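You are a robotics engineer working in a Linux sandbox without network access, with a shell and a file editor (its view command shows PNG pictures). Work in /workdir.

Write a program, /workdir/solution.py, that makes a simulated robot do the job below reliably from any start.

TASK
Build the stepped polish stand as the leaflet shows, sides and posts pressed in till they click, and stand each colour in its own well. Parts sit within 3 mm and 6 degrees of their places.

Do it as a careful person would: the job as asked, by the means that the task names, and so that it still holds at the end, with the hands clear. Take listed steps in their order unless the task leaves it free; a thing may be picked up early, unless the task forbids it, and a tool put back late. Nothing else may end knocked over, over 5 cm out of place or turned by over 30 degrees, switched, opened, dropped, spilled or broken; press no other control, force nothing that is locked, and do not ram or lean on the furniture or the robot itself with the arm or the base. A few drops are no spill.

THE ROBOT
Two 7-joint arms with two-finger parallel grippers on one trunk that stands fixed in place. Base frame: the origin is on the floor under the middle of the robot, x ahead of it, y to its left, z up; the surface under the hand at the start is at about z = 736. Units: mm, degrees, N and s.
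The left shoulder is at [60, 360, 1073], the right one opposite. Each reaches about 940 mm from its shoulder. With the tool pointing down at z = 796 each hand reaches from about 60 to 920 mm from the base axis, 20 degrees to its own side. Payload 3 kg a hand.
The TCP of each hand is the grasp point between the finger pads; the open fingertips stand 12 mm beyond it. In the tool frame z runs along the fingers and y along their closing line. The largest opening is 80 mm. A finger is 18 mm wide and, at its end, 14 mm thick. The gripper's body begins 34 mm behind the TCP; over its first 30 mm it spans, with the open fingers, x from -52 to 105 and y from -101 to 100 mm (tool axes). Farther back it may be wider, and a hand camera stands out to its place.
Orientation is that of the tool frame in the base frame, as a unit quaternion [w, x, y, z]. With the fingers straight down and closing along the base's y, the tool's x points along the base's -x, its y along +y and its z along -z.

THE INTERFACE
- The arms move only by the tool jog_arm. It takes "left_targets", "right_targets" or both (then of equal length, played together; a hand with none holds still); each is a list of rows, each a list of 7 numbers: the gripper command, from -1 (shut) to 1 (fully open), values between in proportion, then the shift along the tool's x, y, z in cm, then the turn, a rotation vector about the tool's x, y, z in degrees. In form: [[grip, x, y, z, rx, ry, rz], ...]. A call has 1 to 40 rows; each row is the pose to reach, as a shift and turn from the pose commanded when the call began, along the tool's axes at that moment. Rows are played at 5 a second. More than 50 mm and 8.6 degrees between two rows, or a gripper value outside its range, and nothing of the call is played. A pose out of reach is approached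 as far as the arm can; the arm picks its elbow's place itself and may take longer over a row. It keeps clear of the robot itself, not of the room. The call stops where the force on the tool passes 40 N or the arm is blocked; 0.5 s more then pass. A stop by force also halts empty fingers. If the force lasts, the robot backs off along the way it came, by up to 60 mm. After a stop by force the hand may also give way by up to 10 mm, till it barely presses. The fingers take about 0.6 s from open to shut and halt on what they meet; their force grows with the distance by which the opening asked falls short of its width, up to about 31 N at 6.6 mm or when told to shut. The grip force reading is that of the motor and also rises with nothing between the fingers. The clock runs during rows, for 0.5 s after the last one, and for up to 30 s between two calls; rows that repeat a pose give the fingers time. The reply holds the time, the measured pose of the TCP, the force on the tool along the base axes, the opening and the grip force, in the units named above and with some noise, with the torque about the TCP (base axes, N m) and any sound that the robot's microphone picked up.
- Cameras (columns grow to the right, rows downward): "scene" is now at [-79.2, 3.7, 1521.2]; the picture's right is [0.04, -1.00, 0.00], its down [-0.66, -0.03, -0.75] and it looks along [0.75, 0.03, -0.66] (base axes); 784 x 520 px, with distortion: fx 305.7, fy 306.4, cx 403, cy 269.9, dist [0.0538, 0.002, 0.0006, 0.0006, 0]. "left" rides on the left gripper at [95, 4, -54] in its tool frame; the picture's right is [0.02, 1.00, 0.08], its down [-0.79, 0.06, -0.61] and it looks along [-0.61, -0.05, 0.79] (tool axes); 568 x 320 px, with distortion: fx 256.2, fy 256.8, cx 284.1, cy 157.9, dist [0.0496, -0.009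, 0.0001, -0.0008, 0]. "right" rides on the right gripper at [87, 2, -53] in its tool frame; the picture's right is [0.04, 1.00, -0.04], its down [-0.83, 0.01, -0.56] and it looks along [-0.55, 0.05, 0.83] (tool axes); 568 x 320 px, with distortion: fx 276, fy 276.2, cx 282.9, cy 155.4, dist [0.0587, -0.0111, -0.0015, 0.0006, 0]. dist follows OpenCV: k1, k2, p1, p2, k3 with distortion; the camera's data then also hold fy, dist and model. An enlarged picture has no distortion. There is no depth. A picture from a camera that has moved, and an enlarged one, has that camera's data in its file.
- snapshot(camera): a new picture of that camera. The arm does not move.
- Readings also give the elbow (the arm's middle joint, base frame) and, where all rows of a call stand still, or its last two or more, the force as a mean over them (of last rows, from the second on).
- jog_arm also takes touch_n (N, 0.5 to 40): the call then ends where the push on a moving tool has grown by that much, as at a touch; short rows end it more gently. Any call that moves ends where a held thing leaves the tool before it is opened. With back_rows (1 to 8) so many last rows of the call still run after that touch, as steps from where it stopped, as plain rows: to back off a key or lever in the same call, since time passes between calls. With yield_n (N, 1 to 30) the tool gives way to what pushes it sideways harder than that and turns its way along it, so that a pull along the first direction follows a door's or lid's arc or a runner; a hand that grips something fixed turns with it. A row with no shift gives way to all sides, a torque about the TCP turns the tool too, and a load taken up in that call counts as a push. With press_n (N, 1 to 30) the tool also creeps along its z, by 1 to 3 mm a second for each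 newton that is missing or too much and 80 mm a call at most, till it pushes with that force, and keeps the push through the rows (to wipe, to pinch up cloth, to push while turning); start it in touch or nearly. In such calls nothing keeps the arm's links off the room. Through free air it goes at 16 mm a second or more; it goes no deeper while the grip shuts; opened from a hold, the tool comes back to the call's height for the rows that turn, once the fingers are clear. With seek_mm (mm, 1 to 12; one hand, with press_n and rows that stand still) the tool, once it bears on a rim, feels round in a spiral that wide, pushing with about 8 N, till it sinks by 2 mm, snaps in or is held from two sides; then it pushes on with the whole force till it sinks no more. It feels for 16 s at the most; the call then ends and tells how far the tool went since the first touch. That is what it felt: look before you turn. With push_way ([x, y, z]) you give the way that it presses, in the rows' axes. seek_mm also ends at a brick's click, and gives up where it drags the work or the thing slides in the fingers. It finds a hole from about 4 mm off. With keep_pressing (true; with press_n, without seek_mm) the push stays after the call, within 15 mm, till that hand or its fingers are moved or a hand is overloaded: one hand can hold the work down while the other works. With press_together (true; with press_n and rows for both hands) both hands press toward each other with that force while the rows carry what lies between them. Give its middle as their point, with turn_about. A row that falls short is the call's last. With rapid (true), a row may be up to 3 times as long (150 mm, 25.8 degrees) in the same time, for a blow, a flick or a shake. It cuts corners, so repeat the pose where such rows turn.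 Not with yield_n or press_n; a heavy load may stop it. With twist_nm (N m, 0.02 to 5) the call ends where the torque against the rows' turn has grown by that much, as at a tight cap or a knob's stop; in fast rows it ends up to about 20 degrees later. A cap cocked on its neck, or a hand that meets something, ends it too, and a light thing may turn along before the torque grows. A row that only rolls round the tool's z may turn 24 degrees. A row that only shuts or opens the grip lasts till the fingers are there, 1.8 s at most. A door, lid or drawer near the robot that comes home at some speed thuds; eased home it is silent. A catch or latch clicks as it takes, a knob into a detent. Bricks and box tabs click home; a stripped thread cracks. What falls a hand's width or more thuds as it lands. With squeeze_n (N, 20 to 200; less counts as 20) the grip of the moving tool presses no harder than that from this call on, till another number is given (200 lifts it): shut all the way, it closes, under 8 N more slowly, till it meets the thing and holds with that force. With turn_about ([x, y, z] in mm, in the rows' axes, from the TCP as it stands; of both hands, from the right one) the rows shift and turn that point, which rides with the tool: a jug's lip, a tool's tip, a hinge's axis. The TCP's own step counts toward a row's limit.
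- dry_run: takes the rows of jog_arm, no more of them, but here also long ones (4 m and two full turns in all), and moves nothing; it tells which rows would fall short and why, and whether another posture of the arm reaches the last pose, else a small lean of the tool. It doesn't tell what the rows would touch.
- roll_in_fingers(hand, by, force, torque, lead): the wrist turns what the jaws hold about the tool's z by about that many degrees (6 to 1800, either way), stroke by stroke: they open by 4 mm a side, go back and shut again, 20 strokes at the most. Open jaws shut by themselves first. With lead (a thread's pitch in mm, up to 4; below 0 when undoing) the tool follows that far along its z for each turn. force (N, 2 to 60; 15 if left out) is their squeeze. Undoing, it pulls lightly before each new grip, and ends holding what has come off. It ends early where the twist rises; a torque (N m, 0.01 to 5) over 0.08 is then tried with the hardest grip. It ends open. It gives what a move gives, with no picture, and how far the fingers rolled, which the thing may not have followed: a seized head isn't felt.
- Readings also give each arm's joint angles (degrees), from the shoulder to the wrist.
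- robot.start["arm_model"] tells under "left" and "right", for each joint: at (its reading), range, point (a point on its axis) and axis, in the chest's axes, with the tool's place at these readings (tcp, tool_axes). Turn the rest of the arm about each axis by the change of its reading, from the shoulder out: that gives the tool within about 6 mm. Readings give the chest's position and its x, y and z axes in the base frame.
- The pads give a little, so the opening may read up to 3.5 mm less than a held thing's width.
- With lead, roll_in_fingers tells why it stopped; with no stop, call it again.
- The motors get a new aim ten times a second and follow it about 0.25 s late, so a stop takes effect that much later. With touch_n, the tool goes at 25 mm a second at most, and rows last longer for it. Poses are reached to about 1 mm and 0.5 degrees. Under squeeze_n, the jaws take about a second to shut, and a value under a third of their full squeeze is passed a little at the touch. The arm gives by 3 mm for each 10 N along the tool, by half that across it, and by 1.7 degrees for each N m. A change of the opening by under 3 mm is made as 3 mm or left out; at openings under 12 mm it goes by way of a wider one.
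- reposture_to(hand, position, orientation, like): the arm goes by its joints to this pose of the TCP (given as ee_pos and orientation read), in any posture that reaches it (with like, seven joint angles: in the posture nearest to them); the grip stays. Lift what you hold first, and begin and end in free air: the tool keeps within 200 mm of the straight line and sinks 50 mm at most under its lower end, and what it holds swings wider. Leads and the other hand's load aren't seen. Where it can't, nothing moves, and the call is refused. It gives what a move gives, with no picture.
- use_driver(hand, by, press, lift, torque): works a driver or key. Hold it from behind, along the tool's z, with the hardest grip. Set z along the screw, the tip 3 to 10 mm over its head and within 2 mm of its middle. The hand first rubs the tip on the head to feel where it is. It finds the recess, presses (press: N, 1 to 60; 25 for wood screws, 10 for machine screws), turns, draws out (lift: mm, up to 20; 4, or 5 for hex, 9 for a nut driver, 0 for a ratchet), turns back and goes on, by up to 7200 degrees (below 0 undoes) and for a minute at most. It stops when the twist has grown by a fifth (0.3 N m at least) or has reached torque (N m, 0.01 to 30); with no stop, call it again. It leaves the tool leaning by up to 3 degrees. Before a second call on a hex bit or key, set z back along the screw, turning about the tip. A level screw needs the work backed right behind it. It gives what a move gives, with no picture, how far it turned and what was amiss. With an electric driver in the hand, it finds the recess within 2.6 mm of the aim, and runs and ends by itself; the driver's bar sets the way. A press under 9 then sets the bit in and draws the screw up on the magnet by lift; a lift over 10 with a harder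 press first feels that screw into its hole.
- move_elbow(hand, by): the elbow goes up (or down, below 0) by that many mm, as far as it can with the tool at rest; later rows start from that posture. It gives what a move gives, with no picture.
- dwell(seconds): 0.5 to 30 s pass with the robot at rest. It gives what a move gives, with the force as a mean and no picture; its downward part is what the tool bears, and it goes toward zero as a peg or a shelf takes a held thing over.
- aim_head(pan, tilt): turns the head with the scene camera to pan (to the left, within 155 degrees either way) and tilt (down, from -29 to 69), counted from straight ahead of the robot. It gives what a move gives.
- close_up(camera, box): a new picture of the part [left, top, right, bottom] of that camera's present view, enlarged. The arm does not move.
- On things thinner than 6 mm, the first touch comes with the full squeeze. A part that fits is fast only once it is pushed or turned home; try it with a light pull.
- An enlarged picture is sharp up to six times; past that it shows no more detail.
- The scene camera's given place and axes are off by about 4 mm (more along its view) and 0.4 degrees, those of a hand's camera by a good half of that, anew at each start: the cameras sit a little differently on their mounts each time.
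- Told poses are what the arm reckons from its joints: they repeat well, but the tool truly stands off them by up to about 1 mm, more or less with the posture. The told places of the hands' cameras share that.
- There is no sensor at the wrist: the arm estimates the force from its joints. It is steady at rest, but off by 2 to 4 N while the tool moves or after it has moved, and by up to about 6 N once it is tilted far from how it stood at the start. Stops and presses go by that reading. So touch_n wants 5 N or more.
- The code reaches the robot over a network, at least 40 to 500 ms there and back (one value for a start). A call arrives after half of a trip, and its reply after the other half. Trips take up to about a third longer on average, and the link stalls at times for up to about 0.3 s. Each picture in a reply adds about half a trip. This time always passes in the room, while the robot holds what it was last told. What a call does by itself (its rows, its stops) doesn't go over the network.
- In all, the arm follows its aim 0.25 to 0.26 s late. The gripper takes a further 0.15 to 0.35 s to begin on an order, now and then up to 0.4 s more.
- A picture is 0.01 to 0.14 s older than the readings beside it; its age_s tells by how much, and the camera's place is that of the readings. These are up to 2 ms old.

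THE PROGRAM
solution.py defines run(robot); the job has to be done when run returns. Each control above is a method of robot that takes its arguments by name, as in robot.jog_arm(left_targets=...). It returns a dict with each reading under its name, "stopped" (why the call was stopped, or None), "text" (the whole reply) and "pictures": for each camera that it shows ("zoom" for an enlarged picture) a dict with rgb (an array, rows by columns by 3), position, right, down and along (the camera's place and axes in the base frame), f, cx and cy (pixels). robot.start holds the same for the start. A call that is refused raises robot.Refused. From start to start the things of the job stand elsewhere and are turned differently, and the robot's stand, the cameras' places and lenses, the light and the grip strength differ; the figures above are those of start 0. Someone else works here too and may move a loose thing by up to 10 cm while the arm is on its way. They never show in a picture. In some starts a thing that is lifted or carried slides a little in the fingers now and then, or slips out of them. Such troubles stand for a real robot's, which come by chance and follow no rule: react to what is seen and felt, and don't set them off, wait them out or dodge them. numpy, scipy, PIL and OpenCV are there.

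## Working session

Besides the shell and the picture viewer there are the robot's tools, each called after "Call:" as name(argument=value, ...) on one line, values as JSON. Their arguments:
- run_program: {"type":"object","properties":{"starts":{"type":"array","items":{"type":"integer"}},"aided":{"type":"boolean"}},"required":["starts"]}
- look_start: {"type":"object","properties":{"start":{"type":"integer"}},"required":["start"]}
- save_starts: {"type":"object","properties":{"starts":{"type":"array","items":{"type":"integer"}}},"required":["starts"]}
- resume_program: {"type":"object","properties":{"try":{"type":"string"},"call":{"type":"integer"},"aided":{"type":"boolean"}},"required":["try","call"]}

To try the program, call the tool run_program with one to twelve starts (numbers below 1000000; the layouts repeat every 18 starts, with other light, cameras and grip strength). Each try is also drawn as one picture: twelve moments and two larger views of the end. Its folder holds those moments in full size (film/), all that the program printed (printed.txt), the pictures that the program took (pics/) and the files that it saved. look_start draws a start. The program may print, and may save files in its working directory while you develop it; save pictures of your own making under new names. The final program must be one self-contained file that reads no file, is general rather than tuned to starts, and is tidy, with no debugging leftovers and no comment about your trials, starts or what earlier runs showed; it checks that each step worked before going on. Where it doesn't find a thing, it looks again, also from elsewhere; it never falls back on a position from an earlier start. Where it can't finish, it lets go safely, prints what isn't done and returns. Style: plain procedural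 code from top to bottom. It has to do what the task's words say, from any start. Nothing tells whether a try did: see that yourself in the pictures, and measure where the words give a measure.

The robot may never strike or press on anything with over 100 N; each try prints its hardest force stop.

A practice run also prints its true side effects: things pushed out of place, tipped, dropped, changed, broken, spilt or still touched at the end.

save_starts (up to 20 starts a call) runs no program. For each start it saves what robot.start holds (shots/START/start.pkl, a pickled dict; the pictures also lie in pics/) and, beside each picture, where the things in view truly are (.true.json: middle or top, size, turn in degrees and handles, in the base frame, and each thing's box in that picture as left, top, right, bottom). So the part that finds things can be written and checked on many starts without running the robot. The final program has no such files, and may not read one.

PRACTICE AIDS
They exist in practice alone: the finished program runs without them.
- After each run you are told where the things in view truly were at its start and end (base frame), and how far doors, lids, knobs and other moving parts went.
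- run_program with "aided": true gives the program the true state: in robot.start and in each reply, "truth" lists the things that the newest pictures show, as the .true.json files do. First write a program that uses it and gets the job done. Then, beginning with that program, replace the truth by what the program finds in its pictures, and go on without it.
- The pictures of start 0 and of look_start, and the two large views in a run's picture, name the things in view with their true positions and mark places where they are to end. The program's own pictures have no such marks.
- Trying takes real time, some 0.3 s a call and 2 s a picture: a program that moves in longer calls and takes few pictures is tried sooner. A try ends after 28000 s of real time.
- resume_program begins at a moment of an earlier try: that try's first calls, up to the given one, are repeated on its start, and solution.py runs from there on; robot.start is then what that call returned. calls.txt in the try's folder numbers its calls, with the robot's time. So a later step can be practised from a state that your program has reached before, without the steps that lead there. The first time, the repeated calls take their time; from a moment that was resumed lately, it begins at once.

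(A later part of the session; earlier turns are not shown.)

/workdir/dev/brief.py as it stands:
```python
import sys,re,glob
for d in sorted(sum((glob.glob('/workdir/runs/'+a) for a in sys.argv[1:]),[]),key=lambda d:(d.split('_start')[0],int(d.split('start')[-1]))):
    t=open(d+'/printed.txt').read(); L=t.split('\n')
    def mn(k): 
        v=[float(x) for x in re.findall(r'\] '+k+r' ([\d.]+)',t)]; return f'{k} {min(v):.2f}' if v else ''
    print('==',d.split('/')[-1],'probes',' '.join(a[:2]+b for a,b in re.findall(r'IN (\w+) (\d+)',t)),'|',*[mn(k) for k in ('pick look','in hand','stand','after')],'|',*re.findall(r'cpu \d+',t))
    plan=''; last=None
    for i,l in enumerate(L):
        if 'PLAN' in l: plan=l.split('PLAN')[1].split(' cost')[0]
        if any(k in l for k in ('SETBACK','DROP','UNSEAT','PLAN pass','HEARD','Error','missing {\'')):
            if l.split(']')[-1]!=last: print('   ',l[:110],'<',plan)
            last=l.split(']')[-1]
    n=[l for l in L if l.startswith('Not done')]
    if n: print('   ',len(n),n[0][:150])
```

Call:
run_program(starts=[109,111,114,115,116,118,120,124])

```text
start 109: the program ran to its end; ended at 1130 s after 657 calls; force stops 0; side effects: none; picture: runs/028_start109/film.png
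truly, at the start (base frame, mm): header sign middle [869.0, 101.0, 779.0], turned 78.0 degrees; bottle ledge middle [652.0, 158.0, 760.0], turned 88.0 degrees; green tester bottle middle [625.0, -265.0, 790.0], turned -153.0 degrees; beige tester bottle middle [625.0, -418.0, 790.0], turned 72.0 degrees; pink tester bottle middle [643.0, -311.0, 790.0], turned -8.0 degrees; red tester bottle middle [614.0, -488.0, 790.0], turned 142.0 degrees; bottle ledge middle [722.0, 119.0, 760.0], turned 77.0 degrees; blue tester bottle middle [593.0, -387.0, 790.0], turned 17.0 degrees; teal tester bottle middle [537.0, -387.0, 790.0], turned -123.0 degrees; black tester bottle middle [550.0, -482.0, 790.0], turned -150.0 degrees; orange tester bottle middle [537.0, -347.0, 790.0], turned -27.0 degrees; bottle ledge middle [791.0, 123.0, 760.0], turned 73.0 degrees; purple tester bottle middle [633.0, -360.0, 790.0], turned 11.0 degrees; white tester bottle middle [596.0, -319.0, 790.0], turned -103.0 degrees; brown tester bottle middle [563.0, -257.0, 790.0], turned 176.0 degrees; yellow tester bottle middle [528.0, -443.0, 790.0], turned 26.0 degrees
truly, at the end (base frame, mm): header sign middle [793.0, -150.0, 949.0], turned 78.0 degrees; bottle ledge middle [665.0, -121.0, 793.0], turned 78.0 degrees; green tester bottle middle [679.0, -61.0, 827.0], turned 116.0 degrees; beige tester bottle middle [670.0, -101.0, 827.0], turned 115.0 degrees; pink tester bottle middle [661.0, -141.0, 827.0], turned -43.0 degrees; red tester bottle middle [652.0, -181.0, 827.0], turned 116.0 degrees; bottle ledge middle [709.0, -131.0, 822.0], turned 77.0 degrees; blue tester bottle middle [723.0, -72.0, 856.0], turned -167.0 degrees; teal tester bottle middle [714.0, -111.0, 856.0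], turned 163.0 degrees; black tester bottle middle [704.0, -151.0, 856.0], turned 159.0 degrees; orange tester bottle middle [695.0, -191.0, 856.0], turned -89.0 degrees; bottle ledge middle [754.0, -142.0, 851.0], turned 77.0 degrees; purple tester bottle middle [768.0, -82.0, 885.0], turned -167.0 degrees; white tester bottle middle [759.0, -122.0, 885.0], turned 114.0 degrees; brown tester bottle middle [750.0, -162.0, 885.0], turned -169.0 degrees; yellow tester bottle middle [742.0, -201.0, 885.0], turned -67.0 degrees

start 111: the program ran to its end; ended at 1132 s after 589 calls; force stops 0; side effects: none; picture: runs/028_start111/film.png
truly, at the start (base frame, mm): header sign middle [814.0, 322.0, 780.0], turned 93.0 degrees; bottle ledge middle [576.0, 316.0, 760.0], turned 94.0 degrees; white tester bottle middle [707.0, -314.0, 791.0], turned -57.0 degrees; beige tester bottle middle [708.0, -114.0, 791.0], turned -177.0 degrees; pink tester bottle middle [593.0, -327.0, 791.0], turned -27.0 degrees; red tester bottle middle [599.0, -213.0, 791.0], turned 81.0 degrees; bottle ledge middle [646.0, 308.0, 760.0], turned 96.0 degrees; black tester bottle middle [590.0, -277.0, 791.0], turned -72.0 degrees; blue tester bottle middle [582.0, -118.0, 791.0], turned -139.0 degrees; teal tester bottle middle [659.0, -172.0, 791.0], turned -171.0 degrees; orange tester bottle middle [733.0, -261.0, 791.0], turned -164.0 degrees; bottle ledge middle [744.0, 293.0, 760.0], turned 77.0 degrees; purple tester bottle middle [704.0, -210.0, 791.0], turned -113.0 degrees; yellow tester bottle middle [675.0, -273.0, 791.0], turned 51.0 degrees; brown tester bottle middle [660.0, -335.0, 791.0], turned -4.0 degrees; green tester bottle middle [669.0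, -131.0, 791.0], turned 178.0 degrees
truly, at the end (base frame, mm): header sign middle [808.0, 52.0, 955.0], turned 93.0 degrees; bottle ledge middle [720.0, 48.0, 824.0], turned 93.0 degrees; white tester bottle middle [670.0, 109.0, 829.0], turned -106.0 degrees; beige tester bottle middle [672.0, 67.0, 829.0], turned 136.0 degrees; pink tester bottle middle [674.0, 25.0, 829.0], turned -74.0 degrees; red tester bottle middle [676.0, -17.0, 829.0], turned 36.0 degrees; bottle ledge middle [766.0, 50.0, 854.0], turned -87.0 degrees; black tester bottle middle [716.0, 111.0, 859.0], turned 171.0 degrees; blue tester bottle middle [719.0, 69.0, 859.0], turned -109.0 degrees; teal tester bottle middle [720.0, 27.0, 859.0], turned 131.0 degrees; orange tester bottle middle [723.0, -15.0, 859.0], turned -154.0 degrees; bottle ledge middle [673.0, 45.0, 794.0], turned 93.0 degrees; purple tester bottle middle [763.0, 113.0, 889.0], turned 105.0 degrees; yellow tester bottle middle [765.0, 71.0, 889.0], turned -87.0 degrees; brown tester bottle middle [768.0, 30.0, 889.0], turned -78.0 degrees; green tester bottle middle [770.0, -12.0, 889.0], turned -141.0 degrees

start 114: the program ran to its end; ended at 1211 s after 685 calls; force stops 1, the hardest at 40 N; side effects: none; picture: runs/028_start114/film.png
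truly, at the start (base frame, mm): header sign middle [885.0, 84.0, 766.0], turned 77.0 degrees; bottle ledge middle [665.0, 148.0, 747.0], turned -110.0 degrees; black tester bottle middle [576.0, -265.0, 777.0], turned 151.0 degrees; beige tester bottle middle [678.0, -353.0, 777.0], turned -138.0 degrees; pink tester bottle middle [602.0, -400.0, 777.0], turned 62.0 degrees; red tester bottle middle [538.0, -335.0, 777.0], turned -151.0 degrees; bottle ledge middle [751.0, 122.0, 747.0], turned 78.0 degrees; white tester bottle middle [625.0, -267.0, 777.0], turned -83.0 degrees; orange tester bottle middle [663.0, -401.0, 777.0], turned -93.0 degrees; blue tester bottle middle [610.0, -361.0, 777.0], turned -139.0 degrees; teal tester bottle middle [560.0, -384.0, 777.0], turned 59.0 degrees; bottle ledge middle [809.0, 79.0, 747.0], turned 72.0 degrees; green tester bottle middle [585.0, -484.0, 777.0], turned 141.0 degrees; purple tester bottle middle [518.0, -484.0, 777.0], turned 164.0 degrees; brown tester bottle middle [693.0, -307.0, 777.0], turned -48.0 degrees; yellow tester bottle middle [655.0, -482.0, 777.0], turned 91.0 degrees
truly, at the end (base frame, mm): header sign middle [805.0, -165.0, 935.0], turned 77.0 degrees; bottle ledge middle [678.0, -136.0, 780.0], turned -103.0 degrees; black tester bottle middle [692.0, -77.0, 813.0], turned -28.0 degrees; beige tester bottle middle [683.0, -116.0, 813.0], turned 135.0 degrees; pink tester bottle middle [674.0, -155.0, 813.0], turned -7.0 degrees; red tester bottle middle [664.0, -195.0, 813.0], turned 150.0 degrees; bottle ledge middle [722.0, -146.0, 808.0], turned 77.0 degrees; white tester bottle middle [736.0, -88.0, 842.0], turned 116.0 degrees; orange tester bottle middle [727.0, -126.0,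 842.0], turned 163.0 degrees; blue tester bottle middle [717.0, -166.0, 842.0], turned 179.0 degrees; teal tester bottle middle [709.0, -205.0, 842.0], turned -41.0 degrees; bottle ledge middle [767.0, -157.0, 837.0], turned 77.0 degrees; green tester bottle middle [781.0, -97.0, 871.0], turned 38.0 degrees; purple tester bottle middle [772.0, -137.0, 871.0], turned 91.0 degrees; brown tester bottle middle [763.0, -177.0, 871.0], turned -163.0 degrees; yellow tester bottle middle [754.0, -216.0, 871.0], turned 31.0 degrees

start 115: the program ran to its end; ended at 1008 s after 607 calls; force stops 0; side effects: none; picture: runs/028_start115/film.png
truly, at the start (base frame, mm): header sign middle [745.0, 444.0, 775.0], turned 102.0 degrees; bottle ledge middle [534.0, 386.0, 756.0], turned 107.0 degrees; purple tester bottle middle [678.0, 16.0, 786.0], turned -62.0 degrees; beige tester bottle middle [760.0, -124.0, 786.0], turned 55.0 degrees; pink tester bottle middle [763.0, -188.0, 786.0], turned -13.0 degrees; red tester bottle middle [620.0, -122.0, 786.0], turned -148.0 degrees; bottle ledge middle [600.0, 425.0, 756.0], turned -75.0 degrees; black tester bottle middle [724.0, 4.0, 786.0], turned 105.0 degrees; orange tester bottle middle [673.0, -72.0, 786.0], turned -101.0 degrees; blue tester bottle middle [702.0, -113.0, 786.0], turned 172.0 degrees; green tester bottle middle [628.0, -57.0, 786.0], turned 178.0 degrees; bottle ledge middle [681.0, 404.0, 756.0], turned 107.0 degrees; white tester bottle middle [603.0, -14.0, 786.0], turned -102.0 degrees; yellow tester bottle middle [685.0, -181.0, 786.0], turned -2.0 degrees; brown tester bottle middle [650.0, -221.0, 786.0], turned 12.0 degrees; teal tester bottle middle [716.0, -40.0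, 786.0], turned 163.0 degrees
truly, at the end (base frame, mm): header sign middle [781.0, 184.0, 944.0], turned 102.0 degrees; bottle ledge middle [743.0, 177.0, 847.0], turned 102.0 degrees; purple tester bottle middle [641.0, 217.0, 823.0], turned -156.0 degrees; beige tester bottle middle [649.0, 177.0, 823.0], turned 101.0 degrees; pink tester bottle middle [658.0, 138.0, 823.0], turned -47.0 degrees; red tester bottle middle [666.0, 99.0, 823.0], turned -178.0 degrees; bottle ledge middle [654.0, 158.0, 789.0], turned -78.0 degrees; black tester bottle middle [685.0, 226.0, 852.0], turned 101.0 degrees; orange tester bottle middle [694.0, 186.0, 852.0], turned -41.0 degrees; blue tester bottle middle [703.0, 147.0, 852.0], turned 122.0 degrees; green tester bottle middle [711.0, 107.0, 852.0], turned -106.0 degrees; bottle ledge middle [698.0, 167.0, 818.0], turned 102.0 degrees; white tester bottle middle [730.0, 236.0, 880.0], turned -15.0 degrees; yellow tester bottle middle [738.0, 197.0, 880.0], turned -108.0 degrees; brown tester bottle middle [747.0, 157.0, 880.0], turned -53.0 degrees; teal tester bottle middle [755.0, 118.0, 880.0], turned 40.0 degrees

start 116: the program ran to its end; ended at 587 s after 336 calls; force stops 0; side effects: polish purple bottle is still touched; picture: runs/028_start116/film.png
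truly, at the start (base frame, mm): header sign middle [586.0, 645.0, 768.0], turned 121.0 degrees; bottle ledge middle [417.0, 528.0, 749.0], turned -59.0 degrees; green tester bottle middle [708.0, 253.0, 778.0], turned 165.0 degrees; beige tester bottle middle [772.0, 149.0, 778.0], turned -25.0 degrees; pink tester bottle middle [786.0, 96.0, 778.0], turned 164.0 degrees; red tester bottle middle [658.0, 163.0, 778.0], turned 25.0 degrees; bottle ledge middle [473.0, 571.0, 749.0], turned 118.0 degrees; blue tester bottle middle [699.0, 45.0, 778.0], turned -51.0 degrees; teal tester bottle middle [602.0, 184.0, 778.0], turned -100.0 degrees; black tester bottle middle [662.0, 96.0, 778.0], turned -167.0 degrees; orange tester bottle middle [741.0, 39.0, 778.0], turned 62.0 degrees; bottle ledge middle [523.0, 620.0, 749.0], turned 127.0 degrees; purple tester bottle middle [623.0, 121.0, 778.0], turned 136.0 degrees; white tester bottle middle [702.0, 108.0, 778.0], turned 176.0 degrees; brown tester bottle middle [639.0, 210.0, 778.0], turned 153.0 degrees; yellow tester bottle middle [745.0, 193.0, 778.0], turned 162.0 degrees
truly, at the end (base frame, mm): header sign middle [699.0, 420.0, 931.0], turned 121.0 degrees; bottle ledge middle [666.0, 400.0, 837.0], turned -59.0 degrees; green tester bottle middle [708.0, 253.0, 778.0], turned 165.0 degrees; beige tester bottle middle [772.0, 149.0, 778.0], turned -25.0 degrees; pink tester bottle middle [786.0, 96.0, 778.0], turned 164.0 degrees; red tester bottle middle [659.0, 163.0, 778.0], turned 25.0 degrees; bottle ledge middle [592.0, 355.0, 781.0], turned 121.0 degrees; blue tester bottle middle [699.0, 45.0, 778.0], turned -51.0 degrees; teal tester bottle middle [602.0, 184.0, 778.0], turned -100.0 degrees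; black tester bottle middle [662.0, 96.0, 778.0], turned -167.0 degrees; orange tester bottle middle [741.0, 39.0, 778.0], turned 62.0 degrees; bottle ledge middle [629.0, 377.0, 809.0], turned 121.0 degrees; purple tester bottle middle [611.0, 140.0, 1074.0], turned 131.0 degrees; white tester bottle middle [702.0, 108.0, 778.0], turned 176.0 degrees; brown tester bottle middle [639.0, 210.0, 778.0], turned 153.0 degrees; yellow tester bottle middle [745.0, 193.0, 778.0], turned 162.0 degrees

start 118: the program ran to its end; ended at 1141 s after 693 calls; force stops 0; side effects: none; picture: runs/028_start118/film.png
truly, at the start (base frame, mm): header sign middle [782.0, 460.0, 775.0], turned 103.0 degrees; bottle ledge middle [547.0, 429.0, 755.0], turned 96.0 degrees; blue tester bottle middle [760.0, -47.0, 785.0], turned -80.0 degrees; beige tester bottle middle [763.0, -164.0, 785.0], turned -88.0 degrees; pink tester bottle middle [676.0, -195.0, 785.0], turned 111.0 degrees; red tester bottle middle [646.0, -77.0, 785.0], turned 75.0 degrees; bottle ledge middle [630.0, 443.0, 755.0], turned 106.0 degrees; black tester bottle middle [775.0, -99.0, 785.0], turned 87.0 degrees; white tester bottle middle [643.0, 6.0, 785.0], turned -115.0 degrees; orange tester bottle middle [725.0, -145.0, 785.0], turned -97.0 degrees; teal tester bottle middle [677.0, -131.0, 785.0], turned -148.0 degrees; bottle ledge middle [702.0, 458.0, 755.0], turned 110.0 degrees; yellow tester bottle middle [813.0, -152.0, 785.0], turned 31.0 degrees; purple tester bottle middle [710.0, -63.0, 785.0], turned 115.0 degrees; brown tester bottle middle [782.0, 26.0, 785.0], turned -19.0 degrees; green tester bottle middle [723.0, 19.0, 785.0], turned -173.0 degrees
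truly, at the end (base frame, mm): header sign middle [822.0, 195.0, 948.0], turned 103.0 degrees; bottle ledge middle [784.0, 186.0, 848.0], turned -77.0 degrees; blue tester bottle middle [678.0, 226.0, 823.0], turned -34.0 degrees; beige tester bottle middle [688.0, 186.0, 823.0], turned -116.0 degrees; pink tester bottle middle [697.0, 145.0, 823.0], turned 65.0 degrees; red tester bottle middle [705.0, 105.0, 823.0], turned 47.0 degrees; bottle ledge middle [738.0, 175.0, 818.0], turned 103.0 degrees; black tester bottle middle [724.0, 236.0, 853.0], turned 132.0 degrees; white tester bottle middle [733.0, 196.0, 853.0], turned -84.0 degrees; orange tester bottle middle [743.0, 156.0, 853.0], turned -6.0 degrees; teal tester bottle middle [752.0, 115.0, 853.0], turned 156.0 degrees; bottle ledge middle [692.0, 165.0, 789.0], turned 103.0 degrees; yellow tester bottle middle [770.0, 246.0, 883.0], turned 108.0 degrees; purple tester bottle middle [779.0, 206.0, 883.0], turned 146.0 degrees; brown tester bottle middle [788.0, 165.0, 883.0], turned -32.0 degrees; green tester bottle middle [797.0, 126.0, 883.0], turned 126.0 degrees

start 120: the program ran to its end; ended at 1010 s after 578 calls; force stops 0; side effects: none; picture: runs/028_start120/film.png
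truly, at the start (base frame, mm): header sign middle [833.0, 170.0, 779.0], turned 77.0 degrees; bottle ledge middle [645.0, 208.0, 761.0], turned 75.0 degrees; purple tester bottle middle [617.0, -416.0, 790.0], turned 49.0 degrees; beige tester bottle middle [658.0, -427.0, 790.0], turned 2.0 degrees; pink tester bottle middle [657.0, -362.0, 790.0], turned -139.0 degrees; red tester bottle middle [591.0, -215.0, 790.0], turned 15.0 degrees; bottle ledge middle [725.0, 178.0, 761.0], turned 77.0 degrees; black tester bottle middle [651.0, -206.0, 790.0], turned -112.0 degrees; orange tester bottle middle [573.0, -339.0, 790.0], turned -162.0 degrees; blue tester bottle middle [582.0, -271.0, 790.0], turned 11.0 degrees; green tester bottle middle [705.0, -235.0, 790.0], turned 55.0 degrees; bottle ledge middle [798.0, 186.0, 761.0], turned 75.0 degrees; white tester bottle middle [636.0, -286.0, 790.0], turned 146.0 degrees; yellow tester bottle middle [541.0, -395.0, 790.0], turned 95.0 degrees; brown tester bottle middle [630.0, -330.0, 790.0], turned 53.0 degrees; teal tester bottle middle [678.0, -280.0, 790.0], turned -57.0 degrees
truly, at the end (base frame, mm): header sign middle [804.0, -84.0, 944.0], turned 82.0 degrees; bottle ledge middle [678.0, -68.0, 793.0], turned 82.0 degrees; purple tester bottle middle [687.0, -9.0, 826.0], turned -87.0 degrees; beige tester bottle middle [682.0, -49.0, 826.0], turned -50.0 degrees; pink tester bottle middle [676.0, -88.0, 826.0], turned -123.0 degrees; red tester bottle middle [671.0, -126.0, 826.0], turned -45.0 degrees; bottle ledge middle [722.0, -73.0, 821.0], turned 82.0 degrees; black tester bottle middle [731.0, -15.0, 854.0], turned 157.0 degrees; orange tester bottle middle [726.0, -54.0, 854.0], turned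 123.0 degrees; blue tester bottle middle [720.0, -92.0, 854.0], turned -78.0 degrees; green tester bottle middle [715.0, -131.0, 854.0], turned -9.0 degrees; bottle ledge middle [766.0, -79.0, 849.0], turned 82.0 degrees; white tester bottle middle [775.0, -20.0, 882.0], turned -18.0 degrees; yellow tester bottle middle [769.0, -60.0, 882.0], turned 34.0 degrees; brown tester bottle middle [764.0, -99.0, 882.0], turned -98.0 degrees; teal tester bottle middle [758.0, -137.0, 882.0], turned -164.0 degrees

start 124: the program ran to its end; ended at 1112 s after 575 calls; force stops 0; side effects: none; picture: runs/028_start124/film.png
truly, at the start (base frame, mm): header sign middle [857.0, 264.0, 774.0], turned 88.0 degrees; bottle ledge middle [648.0, 258.0, 754.0], turned 92.0 degrees; purple tester bottle middle [710.0, -213.0, 785.0], turned -14.0 degrees; beige tester bottle middle [649.0, -176.0, 785.0], turned -159.0 degrees; pink tester bottle middle [722.0, -309.0, 785.0], turned 114.0 degrees; red tester bottle middle [732.0, -147.0, 785.0], turned -161.0 degrees; bottle ledge middle [719.0, 259.0, 754.0], turned 89.0 degrees; black tester bottle middle [600.0, -202.0, 785.0], turned 74.0 degrees; orange tester bottle middle [588.0, -272.0, 785.0], turned -51.0 degrees; blue tester bottle middle [715.0, -368.0, 785.0], turned 129.0 degrees; green tester bottle middle [603.0, -363.0, 785.0], turned -7.0 degrees; bottle ledge middle [780.0, 267.0, 754.0], turned 88.0 degrees; white tester bottle middle [592.0, -148.0, 785.0], turned -91.0 degrees; yellow tester bottle middle [640.0, -340.0, 785.0], turned 173.0 degrees; brown tester bottle middle [649.0, -233.0, 785.0], turned 25.0 degrees; teal tester bottle middle [643.0, -295.0, 785.0], turned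 140.0 degrees
truly, at the end (base frame, mm): header sign middle [826.0, -2.0, 946.0], turned 88.0 degrees; bottle ledge middle [694.0, 5.0, 788.0], turned 88.0 degrees; purple tester bottle middle [697.0, 67.0, 822.0], turned -152.0 degrees; beige tester bottle middle [695.0, 26.0, 822.0], turned 124.0 degrees; pink tester bottle middle [692.0, -15.0, 822.0], turned 127.0 degrees; red tester bottle middle [691.0, -57.0, 822.0], turned -177.0 degrees; bottle ledge middle [740.0, 3.0, 817.0], turned 88.0 degrees; black tester bottle middle [743.0, 64.0, 852.0], turned 103.0 degrees; orange tester bottle middle [740.0, 23.0, 852.0], turned 175.0 degrees; blue tester bottle middle [739.0, -18.0, 852.0], turned 53.0 degrees; green tester bottle middle [737.0, -59.0, 852.0], turned -50.0 degrees; bottle ledge middle [786.0, 1.0, 847.0], turned 88.0 degrees; white tester bottle middle [788.0, 63.0, 881.0], turned 10.0 degrees; yellow tester bottle middle [787.0, 22.0, 881.0], turned 64.0 degrees; brown tester bottle middle [786.0, -20.0, 881.0], turned -125.0 degrees; teal tester bottle middle [784.0, -61.0, 881.0], turned 61.0 degrees
```

```bash
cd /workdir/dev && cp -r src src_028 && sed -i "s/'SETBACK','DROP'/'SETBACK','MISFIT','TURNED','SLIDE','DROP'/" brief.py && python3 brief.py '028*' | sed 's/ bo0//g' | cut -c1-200
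```

```text
== 028_start109 probes si0 si1 po0 po0 si0 le0 le0 le0 | pick look 0.05 in hand 0.26 stand 0.82 after 0.73 | cpu 253
    [213 409s] SLIDE 1.49 0.94 <  sign right
    [246 467s] MISFIT stopped in row 4 (left hand): the force on the tool changed by as much as was asked; the com <  bottom ledge left
    [320 579s] SETBACK the ledge does not lie as expected <  top ledge left
== 028_start111 probes si0 si0 po0 po3 si0 le0 le0 le0 | pick look 0.75 in hand 0.50 stand 0.81 after 0.79 | cpu 229
    [247 510s] TURNED 4.3 <  top ledge left
== 028_start114 probes si0 si0 po0 po0 si0 le0 le0 le0 | pick look 0.75 in hand 0.42 stand 0.78 after 0.74 | cpu 287
    [62 174s] HEARD heard: thud <  left side right
    [62 174s] SETBACK the side is not in the fingers <  left side right
    [76 204s] missing {'side': 1} <  left side right
    [96 257s] PLAN pass side right cost 5.06 at [-61.74  13.31  12.54] tilt 0.0 w 25.08 [ 0.    0.   45.34] <  pass side right
    [157 400s] SETBACK stopped in row 1 (right hand): the force on the tool passed its limit at 40 N (the readings <  right side right
== 028_start115 probes si0 si0 po0 po2 si0 le0 le0 le0 | pick look 0.70 in hand 0.76 stand 0.83 after 0.80 | cpu 218
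== 028_start116 probes si0 si0 po0 po0 si0 le0 le0 le0 | pick look 0.59 in hand 0.48 stand 0.81 after 0.52 | cpu 250
    [27 68s] missing {'bottle': 4, 'side': 2} < 
    [141 329s] SETBACK the left post does not look seated <  left post left
    [286 562s] SETBACK the left arm fell short <  bottle 1 of the top ledge left
    [295 570s] SETBACK it found no way there; nothing moved <  bottle 1 of the top ledge left
    12 Not done: the bottle 1 of the top ledge
== 028_start118 probes si0 si0 po0 po0 si0 le0 le0 le0 | pick look 0.69 in hand 0.75 stand 0.80 after 0.71 | cpu 242
    [5 6s] SETBACK the base was not found < 
== 028_start120 probes si0 si0 po0 po0 si0 le0 le0 le0 | pick look 0.70 in hand 0.59 stand 0.72 after 0.73 | cpu 232
== 028_start124 probes si0 si0 po0 po2 si0 le0 le0 le0 | pick look 0.70 in hand 0.44 stand 0.84 after 0.74 | cpu 211
```

View /workdir/runs/028_start109/film.png

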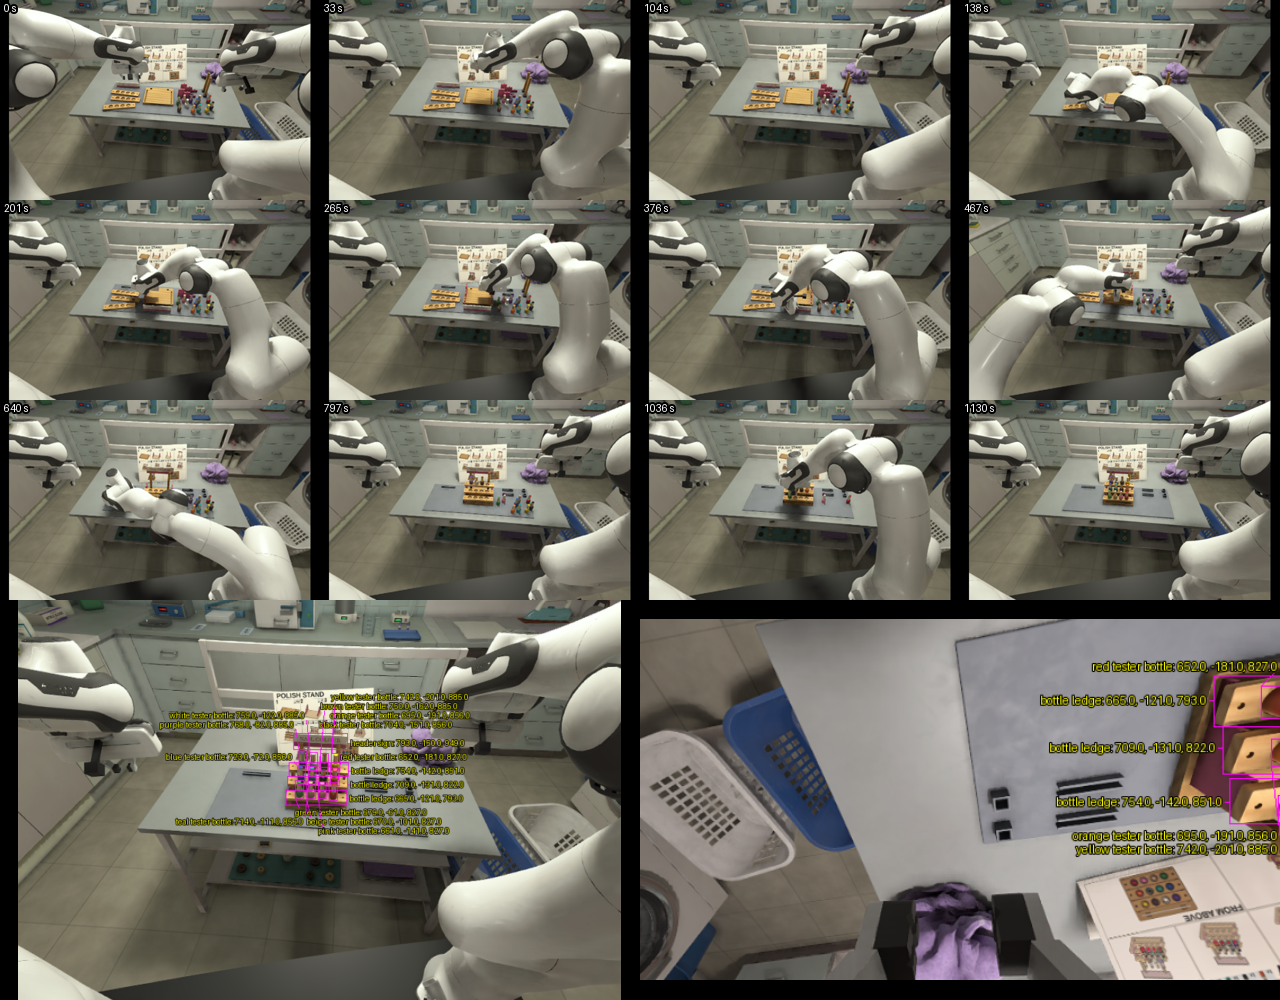

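```bash
cd /workdir; ls; wc -l dev/src/*.py
```

```text
dev
pics
runs
shots
solution.py
start0
  286 dev/src/a_shapes.py
  598 dev/src/b_vision.py
  264 dev/src/c_motion.py
  229 dev/src/d_survey.py
  402 dev/src/e_plan.py
  382 dev/src/f_work.py
 2161 total
```

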